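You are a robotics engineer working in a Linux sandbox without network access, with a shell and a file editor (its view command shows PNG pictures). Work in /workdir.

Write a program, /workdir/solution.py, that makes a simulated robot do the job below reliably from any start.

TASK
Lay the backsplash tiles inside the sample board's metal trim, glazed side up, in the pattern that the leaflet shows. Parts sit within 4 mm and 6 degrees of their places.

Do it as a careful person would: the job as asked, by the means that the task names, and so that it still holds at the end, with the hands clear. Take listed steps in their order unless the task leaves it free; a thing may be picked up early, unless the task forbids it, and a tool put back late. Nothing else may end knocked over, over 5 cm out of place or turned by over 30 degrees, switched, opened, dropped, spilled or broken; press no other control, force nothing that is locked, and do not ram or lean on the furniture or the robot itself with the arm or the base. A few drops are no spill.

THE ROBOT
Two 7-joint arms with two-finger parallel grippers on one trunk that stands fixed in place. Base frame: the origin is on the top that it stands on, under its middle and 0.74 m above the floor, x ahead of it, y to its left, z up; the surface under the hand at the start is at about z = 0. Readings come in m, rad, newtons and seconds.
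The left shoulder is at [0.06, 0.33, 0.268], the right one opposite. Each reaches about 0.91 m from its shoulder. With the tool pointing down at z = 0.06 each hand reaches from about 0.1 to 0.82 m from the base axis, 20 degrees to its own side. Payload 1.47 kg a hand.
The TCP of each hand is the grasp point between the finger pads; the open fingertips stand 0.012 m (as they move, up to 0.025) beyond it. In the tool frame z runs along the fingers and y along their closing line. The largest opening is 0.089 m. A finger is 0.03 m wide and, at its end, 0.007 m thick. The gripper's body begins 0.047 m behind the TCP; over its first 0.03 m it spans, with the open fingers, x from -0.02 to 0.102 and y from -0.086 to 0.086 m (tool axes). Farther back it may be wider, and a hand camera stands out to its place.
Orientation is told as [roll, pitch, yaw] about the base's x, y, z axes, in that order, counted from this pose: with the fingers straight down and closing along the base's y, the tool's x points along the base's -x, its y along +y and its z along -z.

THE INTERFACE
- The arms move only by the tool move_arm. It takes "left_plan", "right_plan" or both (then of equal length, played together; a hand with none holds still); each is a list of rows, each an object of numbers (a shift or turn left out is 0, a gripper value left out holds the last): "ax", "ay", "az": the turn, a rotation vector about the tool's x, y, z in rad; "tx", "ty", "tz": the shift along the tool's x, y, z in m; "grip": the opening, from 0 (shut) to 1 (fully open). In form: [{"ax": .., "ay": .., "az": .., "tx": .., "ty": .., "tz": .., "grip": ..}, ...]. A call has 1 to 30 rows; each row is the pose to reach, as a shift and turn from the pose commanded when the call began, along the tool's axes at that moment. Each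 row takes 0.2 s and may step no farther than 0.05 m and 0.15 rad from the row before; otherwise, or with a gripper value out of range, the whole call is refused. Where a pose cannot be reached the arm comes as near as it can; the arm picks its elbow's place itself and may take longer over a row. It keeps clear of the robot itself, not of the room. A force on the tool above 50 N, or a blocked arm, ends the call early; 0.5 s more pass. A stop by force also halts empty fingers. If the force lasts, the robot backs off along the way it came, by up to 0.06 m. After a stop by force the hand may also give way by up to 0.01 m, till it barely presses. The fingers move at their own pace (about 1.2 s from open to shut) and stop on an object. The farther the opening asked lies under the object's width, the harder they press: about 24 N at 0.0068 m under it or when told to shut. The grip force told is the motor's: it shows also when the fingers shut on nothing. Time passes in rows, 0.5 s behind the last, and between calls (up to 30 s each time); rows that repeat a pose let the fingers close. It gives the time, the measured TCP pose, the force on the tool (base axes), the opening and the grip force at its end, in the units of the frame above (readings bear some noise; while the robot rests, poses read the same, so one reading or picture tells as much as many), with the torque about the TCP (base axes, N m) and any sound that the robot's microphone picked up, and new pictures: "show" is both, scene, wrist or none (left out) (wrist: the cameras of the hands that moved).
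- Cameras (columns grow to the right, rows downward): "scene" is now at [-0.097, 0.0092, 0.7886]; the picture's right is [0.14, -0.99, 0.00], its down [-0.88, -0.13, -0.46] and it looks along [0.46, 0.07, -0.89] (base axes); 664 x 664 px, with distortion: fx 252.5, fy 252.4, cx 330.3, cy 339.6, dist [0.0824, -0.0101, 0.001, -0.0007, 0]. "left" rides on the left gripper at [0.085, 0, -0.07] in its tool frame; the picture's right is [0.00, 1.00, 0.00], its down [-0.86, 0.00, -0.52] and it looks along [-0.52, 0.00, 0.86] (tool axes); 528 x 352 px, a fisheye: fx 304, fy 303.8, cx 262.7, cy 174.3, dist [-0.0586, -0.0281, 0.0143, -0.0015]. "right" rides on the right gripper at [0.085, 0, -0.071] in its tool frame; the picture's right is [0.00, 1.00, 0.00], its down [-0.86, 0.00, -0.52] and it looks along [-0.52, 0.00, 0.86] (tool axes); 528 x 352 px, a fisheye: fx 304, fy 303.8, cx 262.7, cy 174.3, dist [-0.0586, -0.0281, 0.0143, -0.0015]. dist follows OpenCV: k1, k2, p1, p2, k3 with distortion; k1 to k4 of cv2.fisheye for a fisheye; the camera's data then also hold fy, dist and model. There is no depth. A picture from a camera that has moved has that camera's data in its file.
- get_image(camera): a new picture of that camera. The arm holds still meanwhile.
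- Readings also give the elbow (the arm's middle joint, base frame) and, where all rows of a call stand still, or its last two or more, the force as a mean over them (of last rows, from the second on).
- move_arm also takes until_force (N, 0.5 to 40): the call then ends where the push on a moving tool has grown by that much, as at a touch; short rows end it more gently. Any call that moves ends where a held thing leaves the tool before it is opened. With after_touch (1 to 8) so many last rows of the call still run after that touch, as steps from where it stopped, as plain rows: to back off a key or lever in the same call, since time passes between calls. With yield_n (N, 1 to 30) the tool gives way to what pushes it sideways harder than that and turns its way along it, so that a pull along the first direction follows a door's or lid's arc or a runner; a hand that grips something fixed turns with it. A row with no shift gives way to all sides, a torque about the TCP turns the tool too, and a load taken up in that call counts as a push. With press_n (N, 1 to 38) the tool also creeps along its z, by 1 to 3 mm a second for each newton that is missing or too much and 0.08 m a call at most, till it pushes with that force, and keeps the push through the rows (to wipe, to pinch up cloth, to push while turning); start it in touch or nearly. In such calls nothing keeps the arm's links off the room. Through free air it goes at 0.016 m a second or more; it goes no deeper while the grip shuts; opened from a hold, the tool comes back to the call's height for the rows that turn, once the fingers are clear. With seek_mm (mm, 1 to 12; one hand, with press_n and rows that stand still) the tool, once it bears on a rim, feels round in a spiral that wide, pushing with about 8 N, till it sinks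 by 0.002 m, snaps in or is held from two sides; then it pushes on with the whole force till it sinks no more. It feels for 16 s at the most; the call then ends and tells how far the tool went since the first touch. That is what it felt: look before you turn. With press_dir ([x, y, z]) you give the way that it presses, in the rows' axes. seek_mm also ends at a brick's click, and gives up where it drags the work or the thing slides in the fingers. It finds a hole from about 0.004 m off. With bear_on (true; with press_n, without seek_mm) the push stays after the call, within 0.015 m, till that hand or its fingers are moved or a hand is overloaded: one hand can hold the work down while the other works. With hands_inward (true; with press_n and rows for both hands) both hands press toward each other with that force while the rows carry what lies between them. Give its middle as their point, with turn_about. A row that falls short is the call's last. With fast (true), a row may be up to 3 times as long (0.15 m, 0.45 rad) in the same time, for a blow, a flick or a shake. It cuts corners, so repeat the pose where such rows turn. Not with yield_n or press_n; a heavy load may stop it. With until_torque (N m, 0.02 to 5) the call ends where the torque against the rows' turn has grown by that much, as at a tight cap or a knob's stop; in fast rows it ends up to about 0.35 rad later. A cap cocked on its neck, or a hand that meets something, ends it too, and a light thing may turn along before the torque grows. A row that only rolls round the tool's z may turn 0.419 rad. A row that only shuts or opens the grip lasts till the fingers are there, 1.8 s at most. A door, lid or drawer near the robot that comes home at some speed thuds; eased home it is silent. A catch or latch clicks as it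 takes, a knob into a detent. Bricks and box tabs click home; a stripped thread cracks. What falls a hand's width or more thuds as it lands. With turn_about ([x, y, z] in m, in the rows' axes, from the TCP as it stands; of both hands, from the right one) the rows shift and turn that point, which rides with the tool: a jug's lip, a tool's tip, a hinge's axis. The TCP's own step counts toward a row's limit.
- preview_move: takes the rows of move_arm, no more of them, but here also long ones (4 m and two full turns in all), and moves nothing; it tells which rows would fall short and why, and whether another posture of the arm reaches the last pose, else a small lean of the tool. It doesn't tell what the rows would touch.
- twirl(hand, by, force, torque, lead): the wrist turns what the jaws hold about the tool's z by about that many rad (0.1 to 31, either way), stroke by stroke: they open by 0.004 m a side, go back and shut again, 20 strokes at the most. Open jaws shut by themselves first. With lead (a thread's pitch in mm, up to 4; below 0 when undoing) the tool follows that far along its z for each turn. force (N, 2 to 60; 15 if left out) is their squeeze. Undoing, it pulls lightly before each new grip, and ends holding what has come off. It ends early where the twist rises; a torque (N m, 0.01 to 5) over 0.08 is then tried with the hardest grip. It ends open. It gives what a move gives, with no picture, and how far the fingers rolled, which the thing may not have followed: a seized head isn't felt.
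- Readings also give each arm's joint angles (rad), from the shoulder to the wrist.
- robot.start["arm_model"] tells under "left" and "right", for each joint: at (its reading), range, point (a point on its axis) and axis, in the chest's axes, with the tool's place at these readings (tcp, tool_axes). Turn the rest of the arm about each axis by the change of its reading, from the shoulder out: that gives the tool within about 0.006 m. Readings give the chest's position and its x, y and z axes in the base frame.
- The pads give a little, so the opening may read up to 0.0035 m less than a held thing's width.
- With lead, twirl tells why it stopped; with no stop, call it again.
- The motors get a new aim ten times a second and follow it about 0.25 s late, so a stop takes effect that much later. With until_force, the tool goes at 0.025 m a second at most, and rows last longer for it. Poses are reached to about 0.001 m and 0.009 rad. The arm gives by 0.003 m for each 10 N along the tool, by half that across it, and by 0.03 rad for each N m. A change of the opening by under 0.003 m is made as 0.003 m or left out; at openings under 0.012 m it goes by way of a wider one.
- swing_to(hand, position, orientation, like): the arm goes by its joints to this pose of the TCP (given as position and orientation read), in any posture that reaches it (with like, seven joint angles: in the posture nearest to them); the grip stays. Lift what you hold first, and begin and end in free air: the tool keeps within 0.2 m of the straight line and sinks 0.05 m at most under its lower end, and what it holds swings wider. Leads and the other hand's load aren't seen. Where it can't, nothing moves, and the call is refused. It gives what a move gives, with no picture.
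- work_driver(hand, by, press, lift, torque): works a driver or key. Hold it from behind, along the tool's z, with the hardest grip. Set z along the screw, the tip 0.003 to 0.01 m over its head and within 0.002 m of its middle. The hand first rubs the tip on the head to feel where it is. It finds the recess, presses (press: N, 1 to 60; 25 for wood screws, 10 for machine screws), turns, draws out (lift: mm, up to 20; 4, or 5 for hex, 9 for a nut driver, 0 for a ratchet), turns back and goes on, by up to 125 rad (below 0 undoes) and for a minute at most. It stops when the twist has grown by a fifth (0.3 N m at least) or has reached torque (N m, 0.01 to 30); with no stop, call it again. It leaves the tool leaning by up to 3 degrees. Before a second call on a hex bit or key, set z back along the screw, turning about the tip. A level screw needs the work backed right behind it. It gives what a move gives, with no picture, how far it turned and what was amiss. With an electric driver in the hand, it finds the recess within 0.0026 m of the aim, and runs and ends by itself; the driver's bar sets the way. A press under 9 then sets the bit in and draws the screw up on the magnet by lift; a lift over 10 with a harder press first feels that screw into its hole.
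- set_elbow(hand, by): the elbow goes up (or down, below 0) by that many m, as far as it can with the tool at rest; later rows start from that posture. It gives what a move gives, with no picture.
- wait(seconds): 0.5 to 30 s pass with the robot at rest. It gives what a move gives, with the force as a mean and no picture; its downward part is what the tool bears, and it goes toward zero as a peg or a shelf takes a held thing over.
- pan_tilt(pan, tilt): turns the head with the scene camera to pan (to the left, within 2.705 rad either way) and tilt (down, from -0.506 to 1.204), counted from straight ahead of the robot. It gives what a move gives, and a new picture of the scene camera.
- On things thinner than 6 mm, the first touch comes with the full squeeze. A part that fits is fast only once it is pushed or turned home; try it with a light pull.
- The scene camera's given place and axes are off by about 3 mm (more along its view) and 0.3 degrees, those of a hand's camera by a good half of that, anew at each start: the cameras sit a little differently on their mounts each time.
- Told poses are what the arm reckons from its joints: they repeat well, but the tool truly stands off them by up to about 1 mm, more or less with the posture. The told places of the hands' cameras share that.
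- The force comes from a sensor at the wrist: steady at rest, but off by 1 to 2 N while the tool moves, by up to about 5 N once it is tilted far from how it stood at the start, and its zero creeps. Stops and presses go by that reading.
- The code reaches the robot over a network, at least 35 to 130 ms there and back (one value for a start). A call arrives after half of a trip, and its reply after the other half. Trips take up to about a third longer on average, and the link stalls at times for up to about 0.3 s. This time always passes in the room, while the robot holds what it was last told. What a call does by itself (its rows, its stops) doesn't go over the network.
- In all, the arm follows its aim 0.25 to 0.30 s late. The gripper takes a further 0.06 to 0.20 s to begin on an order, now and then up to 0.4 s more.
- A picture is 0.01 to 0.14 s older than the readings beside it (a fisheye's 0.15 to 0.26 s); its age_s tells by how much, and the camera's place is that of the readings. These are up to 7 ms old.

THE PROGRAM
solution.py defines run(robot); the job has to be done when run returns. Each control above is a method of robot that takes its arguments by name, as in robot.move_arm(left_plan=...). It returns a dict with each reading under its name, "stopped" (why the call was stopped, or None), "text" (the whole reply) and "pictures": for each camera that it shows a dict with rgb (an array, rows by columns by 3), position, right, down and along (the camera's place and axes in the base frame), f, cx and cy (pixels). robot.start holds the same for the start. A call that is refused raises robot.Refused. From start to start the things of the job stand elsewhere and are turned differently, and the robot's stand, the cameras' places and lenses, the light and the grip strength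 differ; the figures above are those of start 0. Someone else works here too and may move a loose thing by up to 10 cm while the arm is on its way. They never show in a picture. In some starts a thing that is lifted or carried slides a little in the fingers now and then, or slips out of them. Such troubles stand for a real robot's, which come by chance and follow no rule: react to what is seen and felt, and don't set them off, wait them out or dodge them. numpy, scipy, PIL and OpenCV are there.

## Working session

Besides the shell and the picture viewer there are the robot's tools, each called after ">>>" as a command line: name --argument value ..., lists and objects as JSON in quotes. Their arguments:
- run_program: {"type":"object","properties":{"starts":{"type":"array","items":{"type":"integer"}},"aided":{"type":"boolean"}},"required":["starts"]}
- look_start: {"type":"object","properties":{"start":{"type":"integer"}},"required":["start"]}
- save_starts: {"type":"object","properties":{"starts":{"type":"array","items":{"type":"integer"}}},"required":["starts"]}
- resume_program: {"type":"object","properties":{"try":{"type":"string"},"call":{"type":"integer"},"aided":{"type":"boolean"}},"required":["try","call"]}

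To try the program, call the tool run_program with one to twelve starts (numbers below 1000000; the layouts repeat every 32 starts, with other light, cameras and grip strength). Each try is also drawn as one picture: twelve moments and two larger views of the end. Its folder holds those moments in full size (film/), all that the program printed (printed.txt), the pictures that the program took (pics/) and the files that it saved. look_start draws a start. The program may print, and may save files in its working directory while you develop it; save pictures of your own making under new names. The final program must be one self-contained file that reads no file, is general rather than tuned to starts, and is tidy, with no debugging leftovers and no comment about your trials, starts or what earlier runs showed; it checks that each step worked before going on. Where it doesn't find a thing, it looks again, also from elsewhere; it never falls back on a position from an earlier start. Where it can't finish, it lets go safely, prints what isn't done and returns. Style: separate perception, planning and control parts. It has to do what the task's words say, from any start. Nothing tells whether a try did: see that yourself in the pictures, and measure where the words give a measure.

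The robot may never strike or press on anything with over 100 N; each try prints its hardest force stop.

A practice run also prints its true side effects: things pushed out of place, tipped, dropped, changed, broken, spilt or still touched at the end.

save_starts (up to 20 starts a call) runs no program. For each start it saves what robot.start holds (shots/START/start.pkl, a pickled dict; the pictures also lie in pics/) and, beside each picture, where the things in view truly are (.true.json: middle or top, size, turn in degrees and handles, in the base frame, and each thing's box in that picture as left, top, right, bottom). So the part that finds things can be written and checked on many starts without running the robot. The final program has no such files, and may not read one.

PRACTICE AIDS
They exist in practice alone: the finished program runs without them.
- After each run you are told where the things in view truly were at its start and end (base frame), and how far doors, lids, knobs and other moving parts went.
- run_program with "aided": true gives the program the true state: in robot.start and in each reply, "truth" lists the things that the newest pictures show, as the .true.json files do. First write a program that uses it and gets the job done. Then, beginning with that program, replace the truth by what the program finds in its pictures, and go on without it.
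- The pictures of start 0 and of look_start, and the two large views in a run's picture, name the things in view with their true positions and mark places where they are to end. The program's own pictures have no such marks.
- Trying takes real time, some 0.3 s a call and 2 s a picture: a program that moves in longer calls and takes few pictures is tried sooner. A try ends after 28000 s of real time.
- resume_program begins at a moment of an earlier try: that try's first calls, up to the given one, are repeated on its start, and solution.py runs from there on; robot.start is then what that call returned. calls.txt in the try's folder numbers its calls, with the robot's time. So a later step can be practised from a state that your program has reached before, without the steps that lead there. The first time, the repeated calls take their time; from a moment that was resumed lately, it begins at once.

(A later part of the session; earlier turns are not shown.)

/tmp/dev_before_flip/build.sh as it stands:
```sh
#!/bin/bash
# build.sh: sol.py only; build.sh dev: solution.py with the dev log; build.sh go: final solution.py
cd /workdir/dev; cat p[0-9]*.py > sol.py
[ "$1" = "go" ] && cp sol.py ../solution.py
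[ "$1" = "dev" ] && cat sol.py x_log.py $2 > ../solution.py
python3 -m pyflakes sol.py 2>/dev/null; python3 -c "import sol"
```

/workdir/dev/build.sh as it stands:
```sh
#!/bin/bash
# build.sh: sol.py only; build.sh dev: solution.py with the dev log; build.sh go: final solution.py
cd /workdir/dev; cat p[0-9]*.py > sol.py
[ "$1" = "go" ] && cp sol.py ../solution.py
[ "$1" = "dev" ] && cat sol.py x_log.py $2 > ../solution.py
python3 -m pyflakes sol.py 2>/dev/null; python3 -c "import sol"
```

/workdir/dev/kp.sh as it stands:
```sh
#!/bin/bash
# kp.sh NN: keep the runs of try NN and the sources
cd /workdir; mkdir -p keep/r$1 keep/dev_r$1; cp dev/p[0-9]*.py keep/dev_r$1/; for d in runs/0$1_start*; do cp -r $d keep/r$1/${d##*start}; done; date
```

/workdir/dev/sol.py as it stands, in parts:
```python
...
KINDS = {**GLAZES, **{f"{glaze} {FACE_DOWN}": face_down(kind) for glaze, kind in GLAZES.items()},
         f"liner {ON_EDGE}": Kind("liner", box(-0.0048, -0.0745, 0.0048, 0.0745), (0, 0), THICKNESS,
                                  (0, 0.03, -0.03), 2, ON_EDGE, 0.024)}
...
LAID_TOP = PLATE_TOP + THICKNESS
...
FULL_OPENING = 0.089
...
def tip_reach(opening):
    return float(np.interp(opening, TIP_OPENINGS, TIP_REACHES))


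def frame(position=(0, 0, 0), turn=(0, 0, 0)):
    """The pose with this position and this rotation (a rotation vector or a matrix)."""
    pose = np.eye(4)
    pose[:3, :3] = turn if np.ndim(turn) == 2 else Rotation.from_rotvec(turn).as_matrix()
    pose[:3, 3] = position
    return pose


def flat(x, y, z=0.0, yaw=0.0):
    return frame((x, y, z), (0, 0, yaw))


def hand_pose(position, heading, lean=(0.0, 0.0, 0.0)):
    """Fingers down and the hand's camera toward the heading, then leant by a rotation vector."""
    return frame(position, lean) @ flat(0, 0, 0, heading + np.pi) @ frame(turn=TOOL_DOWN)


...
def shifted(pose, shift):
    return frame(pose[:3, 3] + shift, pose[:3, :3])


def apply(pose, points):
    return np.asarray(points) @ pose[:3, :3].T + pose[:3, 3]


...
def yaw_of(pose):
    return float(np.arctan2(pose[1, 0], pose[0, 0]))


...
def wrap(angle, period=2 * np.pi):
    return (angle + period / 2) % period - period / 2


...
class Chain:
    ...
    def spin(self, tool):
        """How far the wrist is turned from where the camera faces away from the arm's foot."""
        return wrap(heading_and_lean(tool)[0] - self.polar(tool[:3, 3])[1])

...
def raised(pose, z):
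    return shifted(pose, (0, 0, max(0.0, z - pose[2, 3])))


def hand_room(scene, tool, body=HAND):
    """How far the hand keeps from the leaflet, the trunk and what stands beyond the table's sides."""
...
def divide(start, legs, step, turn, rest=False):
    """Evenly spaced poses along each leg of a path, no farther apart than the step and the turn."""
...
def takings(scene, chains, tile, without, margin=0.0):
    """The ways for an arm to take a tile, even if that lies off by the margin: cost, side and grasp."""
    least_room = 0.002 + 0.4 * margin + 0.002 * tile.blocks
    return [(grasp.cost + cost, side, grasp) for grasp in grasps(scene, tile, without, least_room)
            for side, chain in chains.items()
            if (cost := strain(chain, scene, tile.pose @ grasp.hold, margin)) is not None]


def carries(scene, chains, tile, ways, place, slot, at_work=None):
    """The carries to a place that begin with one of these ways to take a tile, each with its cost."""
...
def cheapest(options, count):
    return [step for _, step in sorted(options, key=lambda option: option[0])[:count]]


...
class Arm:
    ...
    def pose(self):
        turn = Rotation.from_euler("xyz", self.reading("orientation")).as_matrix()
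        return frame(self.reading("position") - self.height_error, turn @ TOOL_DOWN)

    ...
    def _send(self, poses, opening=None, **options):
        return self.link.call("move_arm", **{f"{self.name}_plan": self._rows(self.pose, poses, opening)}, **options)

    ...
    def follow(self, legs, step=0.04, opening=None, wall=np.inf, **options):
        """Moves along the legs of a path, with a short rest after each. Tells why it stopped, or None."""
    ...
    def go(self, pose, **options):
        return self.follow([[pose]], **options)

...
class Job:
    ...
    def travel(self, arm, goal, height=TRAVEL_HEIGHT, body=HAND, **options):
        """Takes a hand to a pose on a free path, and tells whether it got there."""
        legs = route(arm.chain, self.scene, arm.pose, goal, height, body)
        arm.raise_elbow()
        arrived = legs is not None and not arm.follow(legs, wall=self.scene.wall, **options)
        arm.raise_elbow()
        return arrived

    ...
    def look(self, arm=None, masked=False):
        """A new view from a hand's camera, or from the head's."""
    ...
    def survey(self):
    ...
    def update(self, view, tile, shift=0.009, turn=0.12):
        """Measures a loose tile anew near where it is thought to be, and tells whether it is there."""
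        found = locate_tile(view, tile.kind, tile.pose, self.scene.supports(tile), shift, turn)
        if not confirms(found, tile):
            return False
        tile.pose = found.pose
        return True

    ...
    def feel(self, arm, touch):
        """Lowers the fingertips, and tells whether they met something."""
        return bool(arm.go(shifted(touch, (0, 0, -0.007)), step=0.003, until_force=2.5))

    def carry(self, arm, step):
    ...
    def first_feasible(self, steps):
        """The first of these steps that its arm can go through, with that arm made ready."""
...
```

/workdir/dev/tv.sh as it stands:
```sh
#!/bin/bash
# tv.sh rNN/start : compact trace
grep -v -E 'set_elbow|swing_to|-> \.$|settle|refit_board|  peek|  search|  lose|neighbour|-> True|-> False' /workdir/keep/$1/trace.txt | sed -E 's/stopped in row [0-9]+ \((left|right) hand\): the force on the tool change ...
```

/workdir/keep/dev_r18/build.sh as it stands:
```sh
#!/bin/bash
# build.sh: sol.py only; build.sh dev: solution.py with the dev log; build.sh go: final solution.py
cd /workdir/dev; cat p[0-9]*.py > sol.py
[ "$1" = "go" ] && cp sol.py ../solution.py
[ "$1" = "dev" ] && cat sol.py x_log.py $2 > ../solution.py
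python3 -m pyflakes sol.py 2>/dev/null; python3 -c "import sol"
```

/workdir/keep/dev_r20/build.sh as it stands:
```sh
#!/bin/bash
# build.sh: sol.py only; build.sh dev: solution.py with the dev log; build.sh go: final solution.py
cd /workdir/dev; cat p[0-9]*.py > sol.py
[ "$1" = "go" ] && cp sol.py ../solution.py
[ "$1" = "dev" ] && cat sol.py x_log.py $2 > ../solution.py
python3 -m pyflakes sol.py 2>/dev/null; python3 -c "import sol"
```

```bash
cd /workdir; dev/kp.sh 31; dev/tv.sh r31/64 200 | grep -v -E 'picture|calib|gauge|find_' | sed -n '8,62p'
```

```text
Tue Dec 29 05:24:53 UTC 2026
choose_tiles  -> [white(408.5 296.3 12.0 | 128.70 t0.0)q0.97, liner(439.2 557.4 12.0 | 43.36 t0.0)q0.96, white(481.8 -162.5 12.0 | 25.67 t0.0)q0.96, yellow(444.7 -333.1 12.0 | -35.96 t0.0)q0.93, flowe
advance 0
 carry right Carry right green(375.6 -184.0 12.0 | -19.76 t0.0)q0.88 hold(0.0 -16.0 18.6 | -90.00 t0.0) o0.063 c0.00 to(401.3 63.0 32.0 | 178.20 t0.0) slot 0
  pick right green(375.6 -184.0 12.0 | -19.76 t0.0)q0.88 [(0.0 -16.0 18.6 | -90.00 t0.0), 0.063, 0.0]
   update green (375.6 -184.0 12.0 | -19.76 t0.0) -> green(374.8 -182.4 12.0 | -20.17 t0.0)q0.80 on board 
   update white (481.8 -162.5 12.0 | 25.67 t0.0) -> white(480.8 -160.4 12.0 | 26.32 t0.0)q0.00 on board 
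  -> (-16.1 0.0 19.3 | -90.00 t0.0)
  DROP green (383.7 -70.3 59.0 | 171.47 t0.0)
  put_away right green(374.8 -182.4 12.0 | -20.17 t0.0)q0.88 (-16.1 0.0 19.3 | -90.00 t0.0) [(374.8 -182.4 12.0 | -20.17 t0.0)]
     choose_tiles  -> [green(382.3 -105.6 22.5 | 168.66 t14.2)q0.78]
advance 0
 carry right Carry right green(382.3 -105.6 22.5 | 168.66 t14.2)q0.78 hold(0.0 -7.0 18.6 | -90.00 t0.0) o0.063 c0.14 to(401.3 63.0 32.0 | 178.20 t0.0) slot 0
  pick right green(382.3 -105.6 22.5 | 168.66 t14.2)q0.78 [(0.0 -7.0 18.6 | -90.00 t0.0), 0.063, 0.135]
   update green (382.3 -105.6 22.5 | 168.66 t14.2) -> green(381.9 -106.3 21.7 | 168.75 t13.9)q0.75 on board 
   update white (481.8 -162.5 12.0 | 25.67 t0.0) -> white(481.6 -161.6 12.0 | 25.89 t0.0)q0.00 on board 
  -> (-6.8 0.0 18.6 | -90.00 t0.0)
  #59 stop: stopped in row 9 (right hand): the held thing left the tool [0.4014, 0.0702, 0.0773] F [0.4, -0.5, -0.3] w 0.0175 []
  put_away right green(381.9 -106.3 21.7 | 168.75 t13.9)q0.78 (-6.8 0.0 18.6 | -90.00 t0.0) []
     choose_tiles  -> [green(397.9 37.2 32.0 | -176.62 t0.0)q0.81]
advance 0
 drag left Drag left green(397.9 37.2 32.0 | -176.62 t0.0)q0.81 touch(394.2 48.7 56.4 | 49.87 t0.0) by [0.0035 0.027 ]
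  #67 stop: touch [0.3944, 0.0488, 0.057] F [0.0, 0.0, 1.4] w 0.0 []
  #68 stop: None [0.3982, 0.0737, 0.057] F [0.0, -3.2, 5.2] w 0.0 []
  laid 0 -0.6,0.9,5.2 -> 0.7,0.3,5.0
  laid 0 -0.6,0.9,5.2 -> 0.8,0.4,4.9
advance 0
 drag left Drag left green(401.7 61.3 32.0 | -177.11 t0.0)q0.80 touch(398.2 72.9 56.4 | 52.71 t0.0) by [0.0008 0.0016]
  #78 stop: touch [0.3982, 0.0723, 0.057] F [0.5, -0.2, 0.0] w 0.0 []
  #79 stop: None [0.3987, 0.0727, 0.0569] F [-3.1, -1.6, 7.1] w 0.0 []
  laid 0 0.2,0.6,4.8 -> 0.0,0.5,4.7
  laid 0 0.2,0.6,4.8 -> -0.1,0.5,4.8
advance 0
 drag left Drag left green(402.8 62.2 32.0 | -176.97 t0.0)q0.66 touch(399.2 73.8 56.4 | 52.89 t0.0) by [-0.0001  0.0009]
  #89 stop: touch [0.3998, 0.0745, 0.0572] F [0.2, -0.3, -0.2] w 0.0 []
  #90 stop: None [0.3989, 0.0742, 0.057] F [0.1, 1.5, 7.2] w 0.0 []
  laid 0 0.2,-0.7,4.9 -> -0.5,0.8,4.8
  laid 0 0.2,-0.7,4.9 -> -0.5,0.9,4.7
advance 0
 drag left Drag left green(403.0 61.2 32.0 | -177.27 t0.0)q0.79 touch(399.5 72.8 56.4 | 52.80 t0.0) by [-0.0005  0.0021]
  #100 stop: touch [0.3994, 0.073, 0.0571] F [0.8, -0.1, 0.2] w 0.0 []
  #101 stop: None [0.3994, 0.0729, 0.057] F [-1.7, -1.1, 6.6] w 0.0 []
  laid 0 -0.5,0.8,4.6 -> -0.7,0.9,4.8
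  laid 0 -0.5,0.8,4.6 -> -0.6,1.0,4.7
advance 0
 drag left Drag left green(403.1 61.0 32.0 | -177.28 t0.0)q0.80 touch(399.6 72.6 56.4 | 52.79 t0.0) by [-0.0005  0.0021]
  #111 stop: touch [0.3993, 0.0728, 0.0569] F [0.5, -0.2, -0.4] w 0.0 []
  #112 stop: None [0.3991, 0.0729, 0.0568] F [0.1, -2.0, 3.8] w 0.0 []
  laid 0 -0.1,0.6,4.6 -> -0.5,0.1,4.6
  laid 0 -0.1,0.6,4.6 -> -0.4,-0.0,4.7
advance 0
 drag left Drag left green(402.8 62.4 32.0 | -177.11 t0.0)q0.71 touch(399.2 74.0 56.4 | 52.91 t0.0) by [-0.0004  0.0008]
  #122 stop: touch [0.4001, 0.0735, 0.0571] F [0.0, -0.3, -0.3] w 0.0 []
  #123 stop: None [0.4001, 0.0734, 0.0569] F [-0.2, -2.0, 5.4] w 0.0 []
  laid 0 -1.4,0.1,4.8 -> -0.4,0.3,4.5
  laid 0 -1.4,0.1,4.8 -> -0.3,0.2,4.5
```

```bash
cd /workdir; dev/tv.sh r31/70 200 | grep -v -E 'picture|calib|gauge|find_' | awk '/^advance 8/{c++} c>=1' | grep -v -E 'refit_held|stop: touch' | head -75
```

```text
advance 8
 carry left Carry left liner(409.3 571.0 12.0 | 148.90 t0.0)q0.95 hold(0.0 0.0 20.7 | -90.00 t0.0) o0.038 c0.00 to(272.2 211.1 32.0 | 90.62 t0.0) slot 8
  pick left liner(409.3 571.0 12.0 | 148.90 t0.0)q0.95 [(0.0 0.0 20.7 | -90.00 t0.0), 0.038, 0.0]
   update liner (409.3 571.0 12.0 | 148.90 t0.0) -> liner(407.4 569.3 12.0 | 148.66 t0.0)q0.74 on board 
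  -> (-0.3 0.0 20.4 | -90.00 t0.0)
  DROP liner (273.2 213.7 59.0 | 64.24 t0.0)
  put_away left liner(407.4 569.3 12.0 | 148.66 t0.0)q0.95 (-0.3 0.0 20.4 | -90.00 t0.0) [(407.4 569.3 12.0 | 148.66 t0.0)]
     choose_tiles  -> [liner(266.6 196.0 44.0 | 53.42 t0.0)q0.75]
advance 8
 carry right Carry right liner(266.6 196.0 44.0 | 53.42 t0.0)q0.75 hold(0.0 0.0 20.7 | 90.00 t0.0) o0.038 c0.00 to(272.2 211.1 32.0 | 90.62 t0.0) slot 8
  pick right liner(266.6 196.0 44.0 | 53.42 t0.0)q0.75 [(0.0 0.0 20.7 | 90.00 t0.0), 0.038, 0.0]
   update liner (266.6 196.0 44.0 | 53.42 t0.0) -> liner(266.3 196.5 44.0 | 53.53 t0.0)q0.90 on board (73.0 6.0 44.0 | -37.10 t0.0)
  -> (0.1 0.0 20.8 | 90.00 t0.0)
  insert right liner(266.3 196.5 44.0 | 53.53 t0.0)q0.75 (0.1 0.0 20.8 | 90.00 t0.0) 8
   DROP at slot 8 liner [ 8.8 12.2]
  -> [(0.1 0.0 20.8 | 90.00 t0.0), False]
  put_away right liner(266.3 196.5 44.0 | 53.53 t0.0)q0.75 (0.1 0.0 20.8 | 90.00 t0.0) []
     choose_tiles  -> [liner(260.1 219.7 36.4 | 91.14 t5.0)q0.71]
advance 8
 drag left Drag left liner(260.1 219.7 36.4 | 91.14 t5.0)q0.71 touch(261.6 219.8 60.7 | 61.28 t0.0) by [ 0.0121 -0.0093]
  #363 stop: None [0.2737, 0.2101, 0.0602] F [-0.8, 0.1, 5.0] w 0.0 []
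  #364 stop: None [0.2712, 0.216, 0.0558] F [-4.9, -0.4, 9.2] w 0.0 []
  laid 8 3.9,2.5,0.5 -> 7.5,2.5,4.5
  laid 8 3.9,2.5,0.5 -> 7.6,2.5,4.4
advance 8
 drag left Drag left liner(273.5 218.9 32.0 | 95.16 t0.0)q0.75 touch(272.2 215.7 56.4 | 61.66 t0.0) by [-0.0013 -0.0093]
  #375 stop: None [0.2718, 0.2063, 0.0557] F [0.0, 2.1, 4.3] w 0.0 []
  laid 8 -1.8,-0.9,4.6 -> 2.6,-0.5,5.8
  laid 8 -1.8,-0.9,4.6 -> 2.6,-0.5,5.8
advance 8
 drag left Drag left liner(273.4 213.8 32.0 | 96.41 t0.0)q0.69 touch(272.3 210.6 56.4 | 60.60 t0.0) by [-0.0013 -0.0042]
  #386 stop: None [0.2725, 0.2069, 0.0557] F [0.2, 2.1, 6.1] w 0.0 []
  laid 8 -1.2,-1.6,5.8 -> 1.4,-1.3,5.0
  laid 8 -1.2,-1.6,5.8 -> 1.4,-1.3,5.0
advance 8
 drag left Drag left liner(273.4 212.5 32.0 | 95.59 t0.0)q0.74 touch(271.9 212.4 56.4 | 60.92 t0.0) by [-0.0013 -0.0028]
  #397 stop: None [0.2723, 0.2091, 0.0558] F [0.5, 2.6, 6.7] w 0.0 []
  laid 8 -2.1,-1.7,5.0 -> 0.1,-1.5,4.0
advance 9
 drag left Drag left yellow(421.3 52.2 12.0 | 173.96 t0.0)q0.89 touch(419.5 64.2 36.4 | 53.48 t0.0) by [0.0141 0.0141]
  update yellow (421.3 52.2 12.0 | 173.96 t0.0) -> yellow(421.4 52.2 12.0 | 173.56 t0.0)q0.88 on board 
  #408 stop: None [0.4341, 0.0772, 0.0349] F [1.3, -1.5, 4.4] w 0.0 []
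  update yellow (435.8 65.2 12.0 | 173.56 t0.0) -> yellow(435.3 65.4 12.0 | 174.52 t0.0)q0.86 on board 
advance 9
 carry left Carry left yellow(435.3 65.4 12.0 | 174.52 t0.0)q0.89 hold(0.0 -16.0 18.6 | -90.00 t0.0) o0.063 c0.00 to(297.3 249.0 32.0 | 90.58 t0.0) slot 9
  pick left yellow(435.3 65.4 12.0 | 174.52 t0.0)q0.89 [(0.0 -16.0 18.6 | -90.00 t0.0), 0.063, 0.0]
   update yellow (435.3 65.4 12.0 | 174.52 t0.0) -> yellow(434.5 66.1 12.0 | 174.52 t0.0)q0.84 on board 
  -> (-16.5 0.0 18.0 | -90.00 t0.0)
  DROP yellow (342.3 182.4 59.0 | 126.06 t0.0)
  put_away left yellow(434.5 66.1 12.0 | 174.52 t0.0)q0.89 (-16.5 0.0 18.0 | -90.00 t0.0) [(434.5 66.1 12.0 | 174.52 t0.0)]
     choose_tiles  -> []
     choose_tiles  -> [yellow(392.4 167.2 30.1 | 131.77 t20.0)q0.76]
advance 9
 carry left Carry left yellow(392.4 167.2 30.1 | 131.77 t20.0)q0.76 hold(0.0 -7.0 18.6 | -90.00 t0.0) o0.063 c0.14 to(297.3 249.0 32.0 | 90.58 t0.0) slot 9
  pick left yellow(392.4 167.2 30.1 | 131.77 t20.0)q0.76 [(0.0 -7.0 18.6 | -90.00 t0.0), 0.063, 0.135]
   update yellow (392.4 167.2 30.1 | 131.77 t20.0) -> yellow(392.3 166.5 29.2 | 131.28 t20.0)q0.71 on board 
  -> (-7.4 0.0 18.7 | -90.00 t0.0)
  insert left yellow(392.3 166.5 29.2 | 131.28 t20.0)q0.76 (-7.4 0.0 18.7 | -90.00 t0.0) 9
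   entry [ 0.6 -1.2] after []
   entry [ 0.6 -1.2] after [array([ 0.9, -1.3, 12.1])]
   entry [ 0.6 -1.2] after [array([ 0.2, -1.7, 12.1])]
   entry [ 0.6 -1.2] after [array([ 0.1, -0.6, 11.9])]
   entry [ 0.6 -1.2] after [array([ 0.7, -2. , 11.9])]
   entry [ 0.6 -1.2] after [array([ 1.2, -0.6, 12.5])]
  -> [(-6.9 0.3 18.5 | -89.82 t0.0), False]
  put_away left yellow(392.3 166.5 29.2 | 131.28 t20.0)q0.76 (-6.9 0.3 18.5 | -89.82 t0.0) []
   set_down left yellow(392.3 166.5 29.2 | 131.28 t20.0)q0.76 (-6.9 0.3 18.5 | -89.82 t0.0) (300.0 360.0 12.0 | 131.28 t0.0)
    update yellow (300.6 359.2 12.0 | 131.51 t0.0) -> yellow(300.2 359.3 12.0 | 131.41 t0.0)q0.87 on board 
  check_board 
   laid 0 -0.1,-0.7,0.0 -> -0.5,0.2,0.1
   laid 1 -0.6,-2.8,0.1 -> -0.4,-2.3,0.0
   laid 2 0.5,-0.5,1.8 -> 0.5,-0.5,1.8
   laid 3 -2.4,0.3,0.1 -> None
   laid 3 -2.4,0.3,0.1 -> -2.6,0.3,0.4
   laid 4 -1.3,-0.8,0.0 -> -1.2,-0.9,0.0
```

```bash
cd /workdir/dev; cat > x_twist.py <<'EOF'


# ---- development only: can pressed fingertips turn a tile on the board?
def _do(self):
    self.survey();sc=self.scene;out=[]
    for glaze,x in (('white',-0.1),('liner',0.0),('green',0.1)):
        place=sc.board@flat(x,0,LAID_TOP)@(flat(0,0,0,0) if glaze!='liner' else flat(0,0,0,np.pi/2)@flat(0.045,0))
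        opts=[o for t in sc.loose if t.glaze==glaze for o in carries(sc,self.chains,t,takings(sc,self.chains,t,t),place,None)]
        step=self.first_feasible(cheapest(opts,10))
        if step is None: continue
        arm=self.arms[step.side];tile=step.tile;self.carry(arm,step)
        if tile not in sc.loose or abs(tile.pose[2,3]-LAID_TOP)>0.002: continue
        res=[]
        for w,q,press in ((0.0,0,6),(0.024,1,6),(0.036,1,6),(0.0,0,12)):
          for turn in (0.09,-0.04):
            mid=apply(tile.pose,(*KINDS[glaze].middle,0))
            hs=[hand_pose(mid+(0,0,tip_reach(w)),yaw_of(tile.pose)+(1-q)*np.pi/2+k*np.pi) for k in (0,1)]
            touch=min(hs,key=lambda h:abs(arm.chain.spin(h))+10*(hand_room(sc,h)<0.01))
            if not self.travel(arm,raised(touch,touch[2,3]+0.025),opening=w): continue
            self.feel(arm,touch);a=arm.pose
            end=frame(a[:3,3],flat(0,0,0,turn)[:3,:3]@a[:3,:3])
            poses=[a,*divide(a,[[end]],0.006,0.03,rest=True)]
            r=arm._send(poses,press_n=press,press_dir=(-a[2,:3]).tolist())
            got=wrap(yaw_of(arm.pose)-yaw_of(a))
            arm.go(shifted(arm.pose,(0,0,0.035)),step=0.015)
            arm.follow([[raised(arm.pose,0.125)]],step=0.025,opening=FULL_OPENING)
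            b=tile.pose;self.update(self.look(arm),tile,0.009,0.15)
            res.append('w%.0f p%d %+.1f/%+.1f>%+.1f d%.1f%s'%(w*1000,press,np.degrees(turn),np.degrees(got),np.degrees(wrap(yaw_of(tile.pose)-yaw_of(b))),1000*np.linalg.norm(apply(tile.pose,(*KINDS[glaze].middle,0))-mid),' STOP' if r['stopped'] else ''))
        print(glaze,' | '.join(res))
Job.do=_do
EOF
./build.sh dev x_twist.py
```

```text
(no output)
```

>>> run_program --starts '[64,71,80]'

```text
start 64: the program ran to its end; ended at 372 s after 220 calls; force stops 0; side effects: none; picture: runs/032_start64/film.png
truly, at the start (base frame, m): tile sample board middle [0.276, 0.047, 0.015], turned 178.0 degrees; angled tile middle [0.375, -0.184, 0.006], turned -20.0 degrees; angled tile middle [0.535, 0.438, 0.006], turned -91.0 degrees; liner tile middle [0.264, -0.367, 0.006], turned -92.0 degrees; mini subway tile middle [0.232, 0.308, 0.006], turned -126.0 degrees; mini subway tile middle [0.243, -0.222, 0.006], turned -87.0 degrees; flower tile middle [0.516, 0.342, 0.006], turned -92.0 degrees; mini subway tile middle [0.408, 0.296, 0.006], turned 129.0 degrees; mini subway tile middle [0.481, -0.161, 0.006], turned 26.0 degrees; liner tile middle [0.439, 0.557, 0.006], turned -136.0 degrees; angled tile middle [0.444, -0.333, 0.006], turned -36.0 degrees; angled tile middle [0.17, 0.431, 0.006], turned -72.0 degrees; leaflet middle [0.667, 0.072, 0.133], turned -90.0 degrees
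truly, at the end (base frame, m): tile sample board middle [0.276, 0.047, 0.015], turned 178.0 degrees; angled tile middle [0.177, 0.049, 0.026], turned 178.0 degrees; angled tile middle [0.535, 0.438, 0.006], turned -91.0 degrees; liner tile middle [0.264, -0.367, 0.006], turned -92.0 degrees; mini subway tile middle [0.232, 0.308, 0.006], turned -126.0 degrees; mini subway tile middle [0.243, -0.222, 0.006], turned -87.0 degrees; flower tile middle [0.516, 0.342, 0.006], turned -92.0 degrees; mini subway tile middle [0.408, 0.296, 0.006], turned 129.0 degrees; mini subway tile middle [0.379, 0.041, 0.026], turned -2.0 degrees; liner tile middle [0.277, -0.006, 0.026], turned 88.0 degrees; angled tile middle [0.444, -0.333, 0.006], turned -36.0 degrees; angled tile middle [0.17, 0.431, 0.006], turned -72.0 degrees
white w0 p6 +5.2/+5.4>-0.0 d0.5 | w0 p6 -2.3/-2.6>-0.2 d1.1 | w24 p6 +5.2/+5.1>+0.0 d1.2 | w24 p6 -2.3/-1.9>-0.0 d0.9 | w36 p6 +5.2/+4.8>+0.1 d0.4 | w36 p6 -2.3/-2.1>+0.0 d0.2 | w0 p12 +5.2/+4.9>+0.1 d0.9 | w0 p12 -2.3/-2.0>-0.2 d1.9
liner w0 p6 +5.2/+4.8>+0.1 d0.4 | w0 p6 -2.3/-2.2>-0.0 d1.3 | w24 p6 +5.2/+4.8>+0.0 d0.9 | w24 p6 -2.3/-1.9>-2.3 d3.6 | w36 p6 +5.2/+4.9>+1.0 d1.5 | w36 p6 -2.3/-2.0>-0.1 d0.9 | w0 p12 +5.2/+5.1>+1.9 d3.6 | w0 p12 -2.3/-2.2>-1.0 d0.7
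green w0 p6 +5.2/+5.1>+0.1 d1.6 | w0 p6 -2.3/-2.0>-0.3 d1.3 | w24 p6 +5.2/+4.9>+0.4 d0.9 | w24 p6 -2.3/-2.3>-0.1 d0.3 | w36 p6 +5.2/+4.9>+0.2 d0.3 | w36 p6 -2.3/-2.3>-0.1 d0.3 | w0 p12 +5.2/+5.1>-0.2 d0.5 | w0 p12 -2.3/-2.2>-0.2 d0.4
All tiles are laid.
{'carry': 3, 'drag': 0, 'turn_over': 0, 'topple': 0, 'set_down': 3, 'lose': 0, 'review': 0, 'check_board': 0, 'feels_laid': 0} blocked 0 stops 54

start 71: the program ran to its end; ended at 360 s after 220 calls; force stops 0; side effects: none; picture: runs/032_start71/film.png
truly, at the start (base frame, m): tile sample board middle [0.324, 0.003, 0.015], turned -94.0 degrees; angled tile middle [0.257, -0.251, 0.006], turned 136.0 degrees; angled tile middle [0.532, 0.37, 0.006], turned -108.0 degrees; liner tile middle [0.455, -0.51, 0.006], turned -160.0 degrees; mini subway tile middle [0.373, 0.304, 0.006], turned 95.0 degrees; mini subway tile middle [0.371, -0.28, 0.006], turned -157.0 degrees; flower tile middle [0.507, 0.107, 0.006], turned 139.0 degrees; mini subway tile middle [0.51, 0.228, 0.006], turned -173.0 degrees; mini subway tile middle [0.514, -0.073, 0.006], turned 22.0 degrees; liner tile middle [0.389, 0.527, 0.006], turned -114.0 degrees; angled tile middle [0.497, -0.332, 0.006], turned 150.0 degrees; angled tile middle [0.243, 0.262, 0.006], turned -83.0 degrees; leaflet middle [0.679, -0.055, 0.133], turned -89.0 degrees
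truly, at the end (base frame, m): tile sample board middle [0.324, 0.003, 0.015], turned -94.0 degrees; angled tile middle [0.327, -0.095, 0.026], turned -93.0 degrees; angled tile middle [0.532, 0.37, 0.006], turned -108.0 degrees; liner tile middle [0.455, -0.51, 0.006], turned -160.0 degrees; mini subway tile middle [0.341, 0.1, 0.026], turned 86.0 degrees; mini subway tile middle [0.371, -0.28, 0.006], turned -157.0 degrees; flower tile middle [0.507, 0.107, 0.006], turned 139.0 degrees; mini subway tile middle [0.51, 0.228, 0.006], turned -173.0 degrees; mini subway tile middle [0.514, -0.073, 0.006], turned 22.0 degrees; liner tile middle [0.377, -0.005, 0.026], turned 176.0 degrees; angled tile middle [0.497, -0.332, 0.006], turned 150.0 degrees; angled tile middle [0.243, 0.262, 0.006], turned -83.0 degrees
white w0 p6 +5.2/+5.0>-0.0 d0.5 | w0 p6 -2.3/-1.9>-0.1 d1.2 | w24 p6 +5.2/+5.0>+0.1 d0.7 | w24 p6 -2.3/-2.1>-0.1 d0.4 | w36 p6 +5.2/+5.2>+0.1 d0.4 | w36 p6 -2.3/-2.1>+0.0 d0.2 | w0 p12 +5.2/+4.8>-0.1 d0.7 | w0 p12 -2.3/-1.9>+0.0 d1.3
liner w0 p6 +5.2/+5.1>+0.1 d1.1 | w0 p6 -2.3/-2.1>-0.1 d0.7 | w24 p6 +5.2/+5.1>+0.1 d2.5 | w24 p6 -2.3/-2.3>-0.1 d0.9 | w36 p6 +5.2/+5.2>+0.1 d0.9 | w36 p6 -2.3/-2.1>-0.0 d0.4 | w0 p12 +5.2/+5.0>+0.1 d2.9 | w0 p12 -2.3/-2.1>-0.1 d3.8
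green w0 p6 +5.2/+4.9>+0.0 d1.2 | w0 p6 -2.3/-2.1>-0.2 d2.1 | w24 p6 +5.2/+5.0>+0.5 d1.3 | w24 p6 -2.3/-2.3>-0.0 d0.1 | w36 p6 +5.2/+4.9>+0.0 d0.4 | w36 p6 -2.3/-2.1>-0.2 d0.5 | w0 p12 +5.2/+4.9>+0.7 d1.3 | w0 p12 -2.3/-2.2>-0.7 d1.2
All tiles are laid.
{'carry': 3, 'drag': 0, 'turn_over': 0, 'topple': 0, 'set_down': 3, 'lose': 0, 'review': 0, 'check_board': 0, 'feels_laid': 0} blocked 0 stops 52

start 80: the program ran to its end; ended at 359 s after 218 calls; force stops 0; side effects: none; picture: runs/032_start80/film.png
truly, at the start (base frame, m): tile sample board middle [0.349, 0.0, 0.015], turned -90.0 degrees; angled tile middle [0.29, -0.283, 0.006], turned -171.0 degrees; angled tile middle [0.52, 0.296, 0.006], turned -94.0 degrees; liner tile middle [0.327, -0.44, 0.006], turned -99.0 degrees; mini subway tile middle [0.236, 0.242, 0.006], turned -53.0 degrees; mini subway tile middle [0.18, -0.226, 0.006], turned 85.0 degrees; flower tile middle [0.515, -0.071, 0.006], turned -118.0 degrees; mini subway tile middle [0.519, 0.148, 0.006], turned -157.0 degrees; mini subway tile middle [0.525, -0.198, 0.006], turned 176.0 degrees; liner tile middle [0.504, 0.501, 0.006], turned 177.0 degrees; angled tile middle [0.427, -0.293, 0.006], turned -165.0 degrees; angled tile middle [0.35, 0.357, 0.006], turned -107.0 degrees; leaflet middle [0.679, -0.02, 0.133], turned -90.0 degrees
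truly, at the end (base frame, m): tile sample board middle [0.349, 0.0, 0.015], turned -90.0 degrees; angled tile middle [0.358, -0.099, 0.026], turned -90.0 degrees; angled tile middle [0.52, 0.296, 0.006], turned -94.0 degrees; liner tile middle [0.403, 0.003, 0.026], turned 0.0 degrees; mini subway tile middle [0.236, 0.242, 0.006], turned -53.0 degrees; mini subway tile middle [0.18, -0.226, 0.006], turned 85.0 degrees; flower tile middle [0.515, -0.071, 0.006], turned -118.0 degrees; mini subway tile middle [0.356, 0.102, 0.026], turned -90.0 degrees; mini subway tile middle [0.525, -0.198, 0.006], turned 176.0 degrees; liner tile middle [0.504, 0.501, 0.006], turned 177.0 degrees; angled tile middle [0.427, -0.293, 0.006], turned -165.0 degrees; angled tile middle [0.35, 0.357, 0.006], turned -107.0 degrees
white w0 p6 +5.2/+5.0>+0.1 d0.6 | w0 p6 -2.3/-2.2>-0.2 d0.9 | w24 p6 +5.2/+5.0>+0.0 d0.3 | w24 p6 -2.3/-2.3>+0.1 d0.4 | w36 p6 +5.2/+5.1>-0.0 d0.4 | w36 p6 -2.3/-1.9>-0.0 d0.4 | w0 p12 +5.2/+5.1>+0.1 d0.3 | w0 p12 -2.3/-2.2>-0.8 d0.6
liner w0 p6 +5.2/+5.0>-0.0 d0.8 | w0 p6 -2.3/-2.2>-0.1 d1.1 | w24 p6 +5.2/+4.7>+0.1 d1.1 | w24 p6 -2.3/-2.2>-0.0 d0.5 | w36 p6 +5.2/+4.7>-0.0 d0.3 | w36 p6 -2.3/-2.1>-0.0 d0.1 | w0 p12 +5.2/+4.7>+0.3 d1.3 | w0 p12 -2.3/-2.2>-0.3 d0.9
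green w0 p6 +5.2/+5.1>-0.1 d1.0 | w0 p6 -2.3/-2.2>-0.0 d0.9 | w24 p6 +5.2/+5.2>-0.3 d0.4 | w24 p6 -2.3/-2.2>+0.0 d0.3 | w36 p6 +5.2/+5.2>-0.1 d0.9 | w36 p6 -2.3/-1.9>-0.3 d0.2 | w0 p12 +5.2/+5.0>+1.3 d1.5 | w0 p12 -2.3/-1.9>-0.5 d0.3
All tiles are laid.
{'carry': 3, 'drag': 0, 'turn_over': 0, 'topple': 0, 'set_down': 3, 'lose': 0, 'review': 0, 'check_board': 0, 'feels_laid': 0} blocked 0 stops 53
```

```bash
cd /workdir/dev; python3 - <<'EOF'
s=open('x_twist.py').read()
i=s.index("        for w,q,press in");j=s.index("        print(glaze")
s=s[:i]+'''        ends={'white':[(0,.040),(0,-.040)],'liner':[(0,.062),(0,-.062)],'green':[(0.016,.028),(0,-.040)]}[glaze]
        for e,press in ((0,6),(1,6),(0,3.5),(1,3.5)):
          for dx in (0.006,-0.004):
            p=apply(tile.pose,(*ends[e],0));o=apply(tile.pose,(*ends[1-e],0));way=tile.pose[:3,0]
            touch=min([hand_pose(p+(0,0,tip_reach(0)),yaw_of(tile.pose)+k*np.pi) for k in (0,1)],key=lambda h:abs(arm.chain.spin(h))+10*(hand_room(sc,h)<0.01))
            if not self.travel(arm,raised(touch,touch[2,3]+0.025),opening=0.0): continue
            self.feel(arm,touch);a=arm.pose
            poses=[a,*divide(a,[[shifted(a,dx*way)]],0.006,0.03,rest=True)]
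            r=arm._send(poses,press_n=press,press_dir=(-a[2,:3]).tolist())
            got=(arm.pose-a)[:3,3]@way
            arm.go(shifted(arm.pose,(0,0,0.035)),step=0.015)
            arm.follow([[raised(arm.pose,0.125)]],step=0.025,opening=FULL_OPENING)
            self.update(self.look(arm),tile,0.009,0.15)
            res.append('e%d p%d %+.1f>%+.1f/%+.1f%s'%(e,press,got*1000,1000*(apply(tile.pose,(*ends[e],0))-p)@way,1000*(apply(tile.pose,(*ends[1-e],0))-o)@way,' STOP' if r['stopped'] else ''))
'''+s[j:]
open('x_twist2.py','w').write(s)
EOF
./build.sh dev x_twist2.py
```

```text
(no output)
```

>>> run_program --starts '[64,80]'

```text
start 64: the program ran to its end; ended at 276 s after 168 calls; force stops 0; side effects: none; picture: runs/033_start64/film.png
truly, at the start (base frame, m): tile sample board middle [0.276, 0.047, 0.015], turned 178.0 degrees; angled tile middle [0.375, -0.184, 0.006], turned -20.0 degrees; angled tile middle [0.535, 0.438, 0.006], turned -91.0 degrees; liner tile middle [0.264, -0.367, 0.006], turned -92.0 degrees; mini subway tile middle [0.232, 0.308, 0.006], turned -126.0 degrees; mini subway tile middle [0.243, -0.222, 0.006], turned -87.0 degrees; flower tile middle [0.516, 0.342, 0.006], turned -92.0 degrees; mini subway tile middle [0.408, 0.296, 0.006], turned 129.0 degrees; mini subway tile middle [0.481, -0.161, 0.006], turned 26.0 degrees; liner tile middle [0.439, 0.557, 0.006], turned -136.0 degrees; angled tile middle [0.444, -0.333, 0.006], turned -36.0 degrees; angled tile middle [0.17, 0.431, 0.006], turned -72.0 degrees; leaflet middle [0.667, 0.072, 0.133], turned -90.0 degrees
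truly, at the end (base frame, m): tile sample board middle [0.276, 0.047, 0.015], turned 178.0 degrees; angled tile middle [0.343, -0.222, 0.006], turned -20.0 degrees; angled tile middle [0.535, 0.438, 0.006], turned -91.0 degrees; liner tile middle [0.264, -0.367, 0.006], turned -92.0 degrees; mini subway tile middle [0.232, 0.308, 0.006], turned -126.0 degrees; mini subway tile middle [0.243, -0.222, 0.006], turned -87.0 degrees; flower tile middle [0.516, 0.342, 0.006], turned -92.0 degrees; mini subway tile middle [0.408, 0.296, 0.006], turned 129.0 degrees; mini subway tile middle [0.389, 0.044, 0.026], turned -3.0 degrees; liner tile middle [0.28, -0.014, 0.026], turned 87.0 degrees; angled tile middle [0.444, -0.333, 0.006], turned -36.0 degrees; angled tile middle [0.17, 0.431, 0.006], turned -72.0 degrees
white e0 p6 +4.1>+2.9/+3.0 | e0 p6 -0.2>-1.1/-0.5 | e1 p6 +5.6>+5.9/+5.3 | e1 p6 -0.9>-2.5/-0.8 | e0 p3 +4.6>+3.9/+4.1 | e0 p3 -2.3>-2.4/-2.0 | e1 p3 +5.3>+5.4/+5.2 | e1 p3 -2.6>-1.4/-0.4
liner e0 p6 +6.1>+6.3/+6.9 | e0 p6 -1.6>-3.5/-2.1 | e1 p6 +6.0>+6.1/+7.5 | e1 p6 -2.5>-2.6/-2.9 | e0 p3 +6.4>+5.7/+2.3 | e0 p3 -2.4>-2.0/-1.6 | e1 p3 +5.1>+5.1/+3.7 | e1 p3 -3.6>-2.4/+0.2
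All tiles are laid.
{'carry': 3, 'drag': 0, 'turn_over': 0, 'topple': 0, 'set_down': 2, 'lose': 1, 'review': 0, 'check_board': 0, 'feels_laid': 0} blocked 0 stops 36

start 80: the program ran to its end; ended at 347 s after 219 calls; force stops 0; side effects: none; picture: runs/033_start80/film.png
truly, at the start (base frame, m): tile sample board middle [0.349, 0.0, 0.015], turned -90.0 degrees; angled tile middle [0.29, -0.283, 0.006], turned -171.0 degrees; angled tile middle [0.52, 0.296, 0.006], turned -94.0 degrees; liner tile middle [0.327, -0.44, 0.006], turned -99.0 degrees; mini subway tile middle [0.236, 0.242, 0.006], turned -53.0 degrees; mini subway tile middle [0.18, -0.226, 0.006], turned 85.0 degrees; flower tile middle [0.515, -0.071, 0.006], turned -118.0 degrees; mini subway tile middle [0.519, 0.148, 0.006], turned -157.0 degrees; mini subway tile middle [0.525, -0.198, 0.006], turned 176.0 degrees; liner tile middle [0.504, 0.501, 0.006], turned 177.0 degrees; angled tile middle [0.427, -0.293, 0.006], turned -165.0 degrees; angled tile middle [0.35, 0.357, 0.006], turned -107.0 degrees; leaflet middle [0.679, -0.02, 0.133], turned -90.0 degrees
truly, at the end (base frame, m): tile sample board middle [0.349, 0.0, 0.015], turned -90.0 degrees; angled tile middle [0.364, -0.105, 0.026], turned -91.0 degrees; angled tile middle [0.52, 0.296, 0.006], turned -94.0 degrees; liner tile middle [0.402, 0.006, 0.026], turned -1.0 degrees; mini subway tile middle [0.236, 0.242, 0.006], turned -53.0 degrees; mini subway tile middle [0.18, -0.226, 0.006], turned 85.0 degrees; flower tile middle [0.515, -0.071, 0.006], turned -118.0 degrees; mini subway tile middle [0.362, 0.104, 0.026], turned -88.0 degrees; mini subway tile middle [0.525, -0.198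, 0.006], turned 176.0 degrees; liner tile middle [0.504, 0.501, 0.006], turned 177.0 degrees; angled tile middle [0.427, -0.293, 0.006], turned -165.0 degrees; angled tile middle [0.35, 0.357, 0.006], turned -107.0 degrees
white e0 p6 +3.5>+3.3/+2.1 | e0 p6 -3.9>-4.0/-3.5 | e1 p6 +3.7>+3.9/+4.0 | e1 p6 -3.4>-2.7/-3.2 | e0 p3 +6.1>+3.9/+2.4 | e0 p3 -3.8>-3.5/-2.8 | e1 p3 +5.2>+4.6/+2.8 | e1 p3 -3.9>-2.9/-1.8
liner e0 p6 +4.9>+5.5/+4.6 | e0 p6 -4.5>-4.8/-2.5 | e1 p6 +2.4>+4.5/+1.5 | e1 p6 -5.5>-5.5/-2.1 | e0 p3 +5.1>+5.5/-1.3 | e0 p3 -3.7>-4.0/-2.6 | e1 p3 +4.0>+4.1/+0.5 | e1 p3 -3.6>-2.5/-2.8
green e0 p6 +4.2>+4.7/+3.7 | e0 p6 -3.9>-4.3/-3.9 | e1 p6 +4.1>+5.3/+5.4 | e1 p6 -2.7>-2.7/-2.4 | e0 p3 +4.2>+4.2/+3.3 | e0 p3 -4.1>-4.1/-3.8 | e1 p3 +4.5>+5.1/+4.7 | e1 p3 -3.5>-2.7/-2.4
All tiles are laid.
{'carry': 3, 'drag': 0, 'turn_over': 0, 'topple': 0, 'set_down': 3, 'lose': 0, 'review': 0, 'check_board': 0, 'feels_laid': 0} blocked 0 stops 53
```

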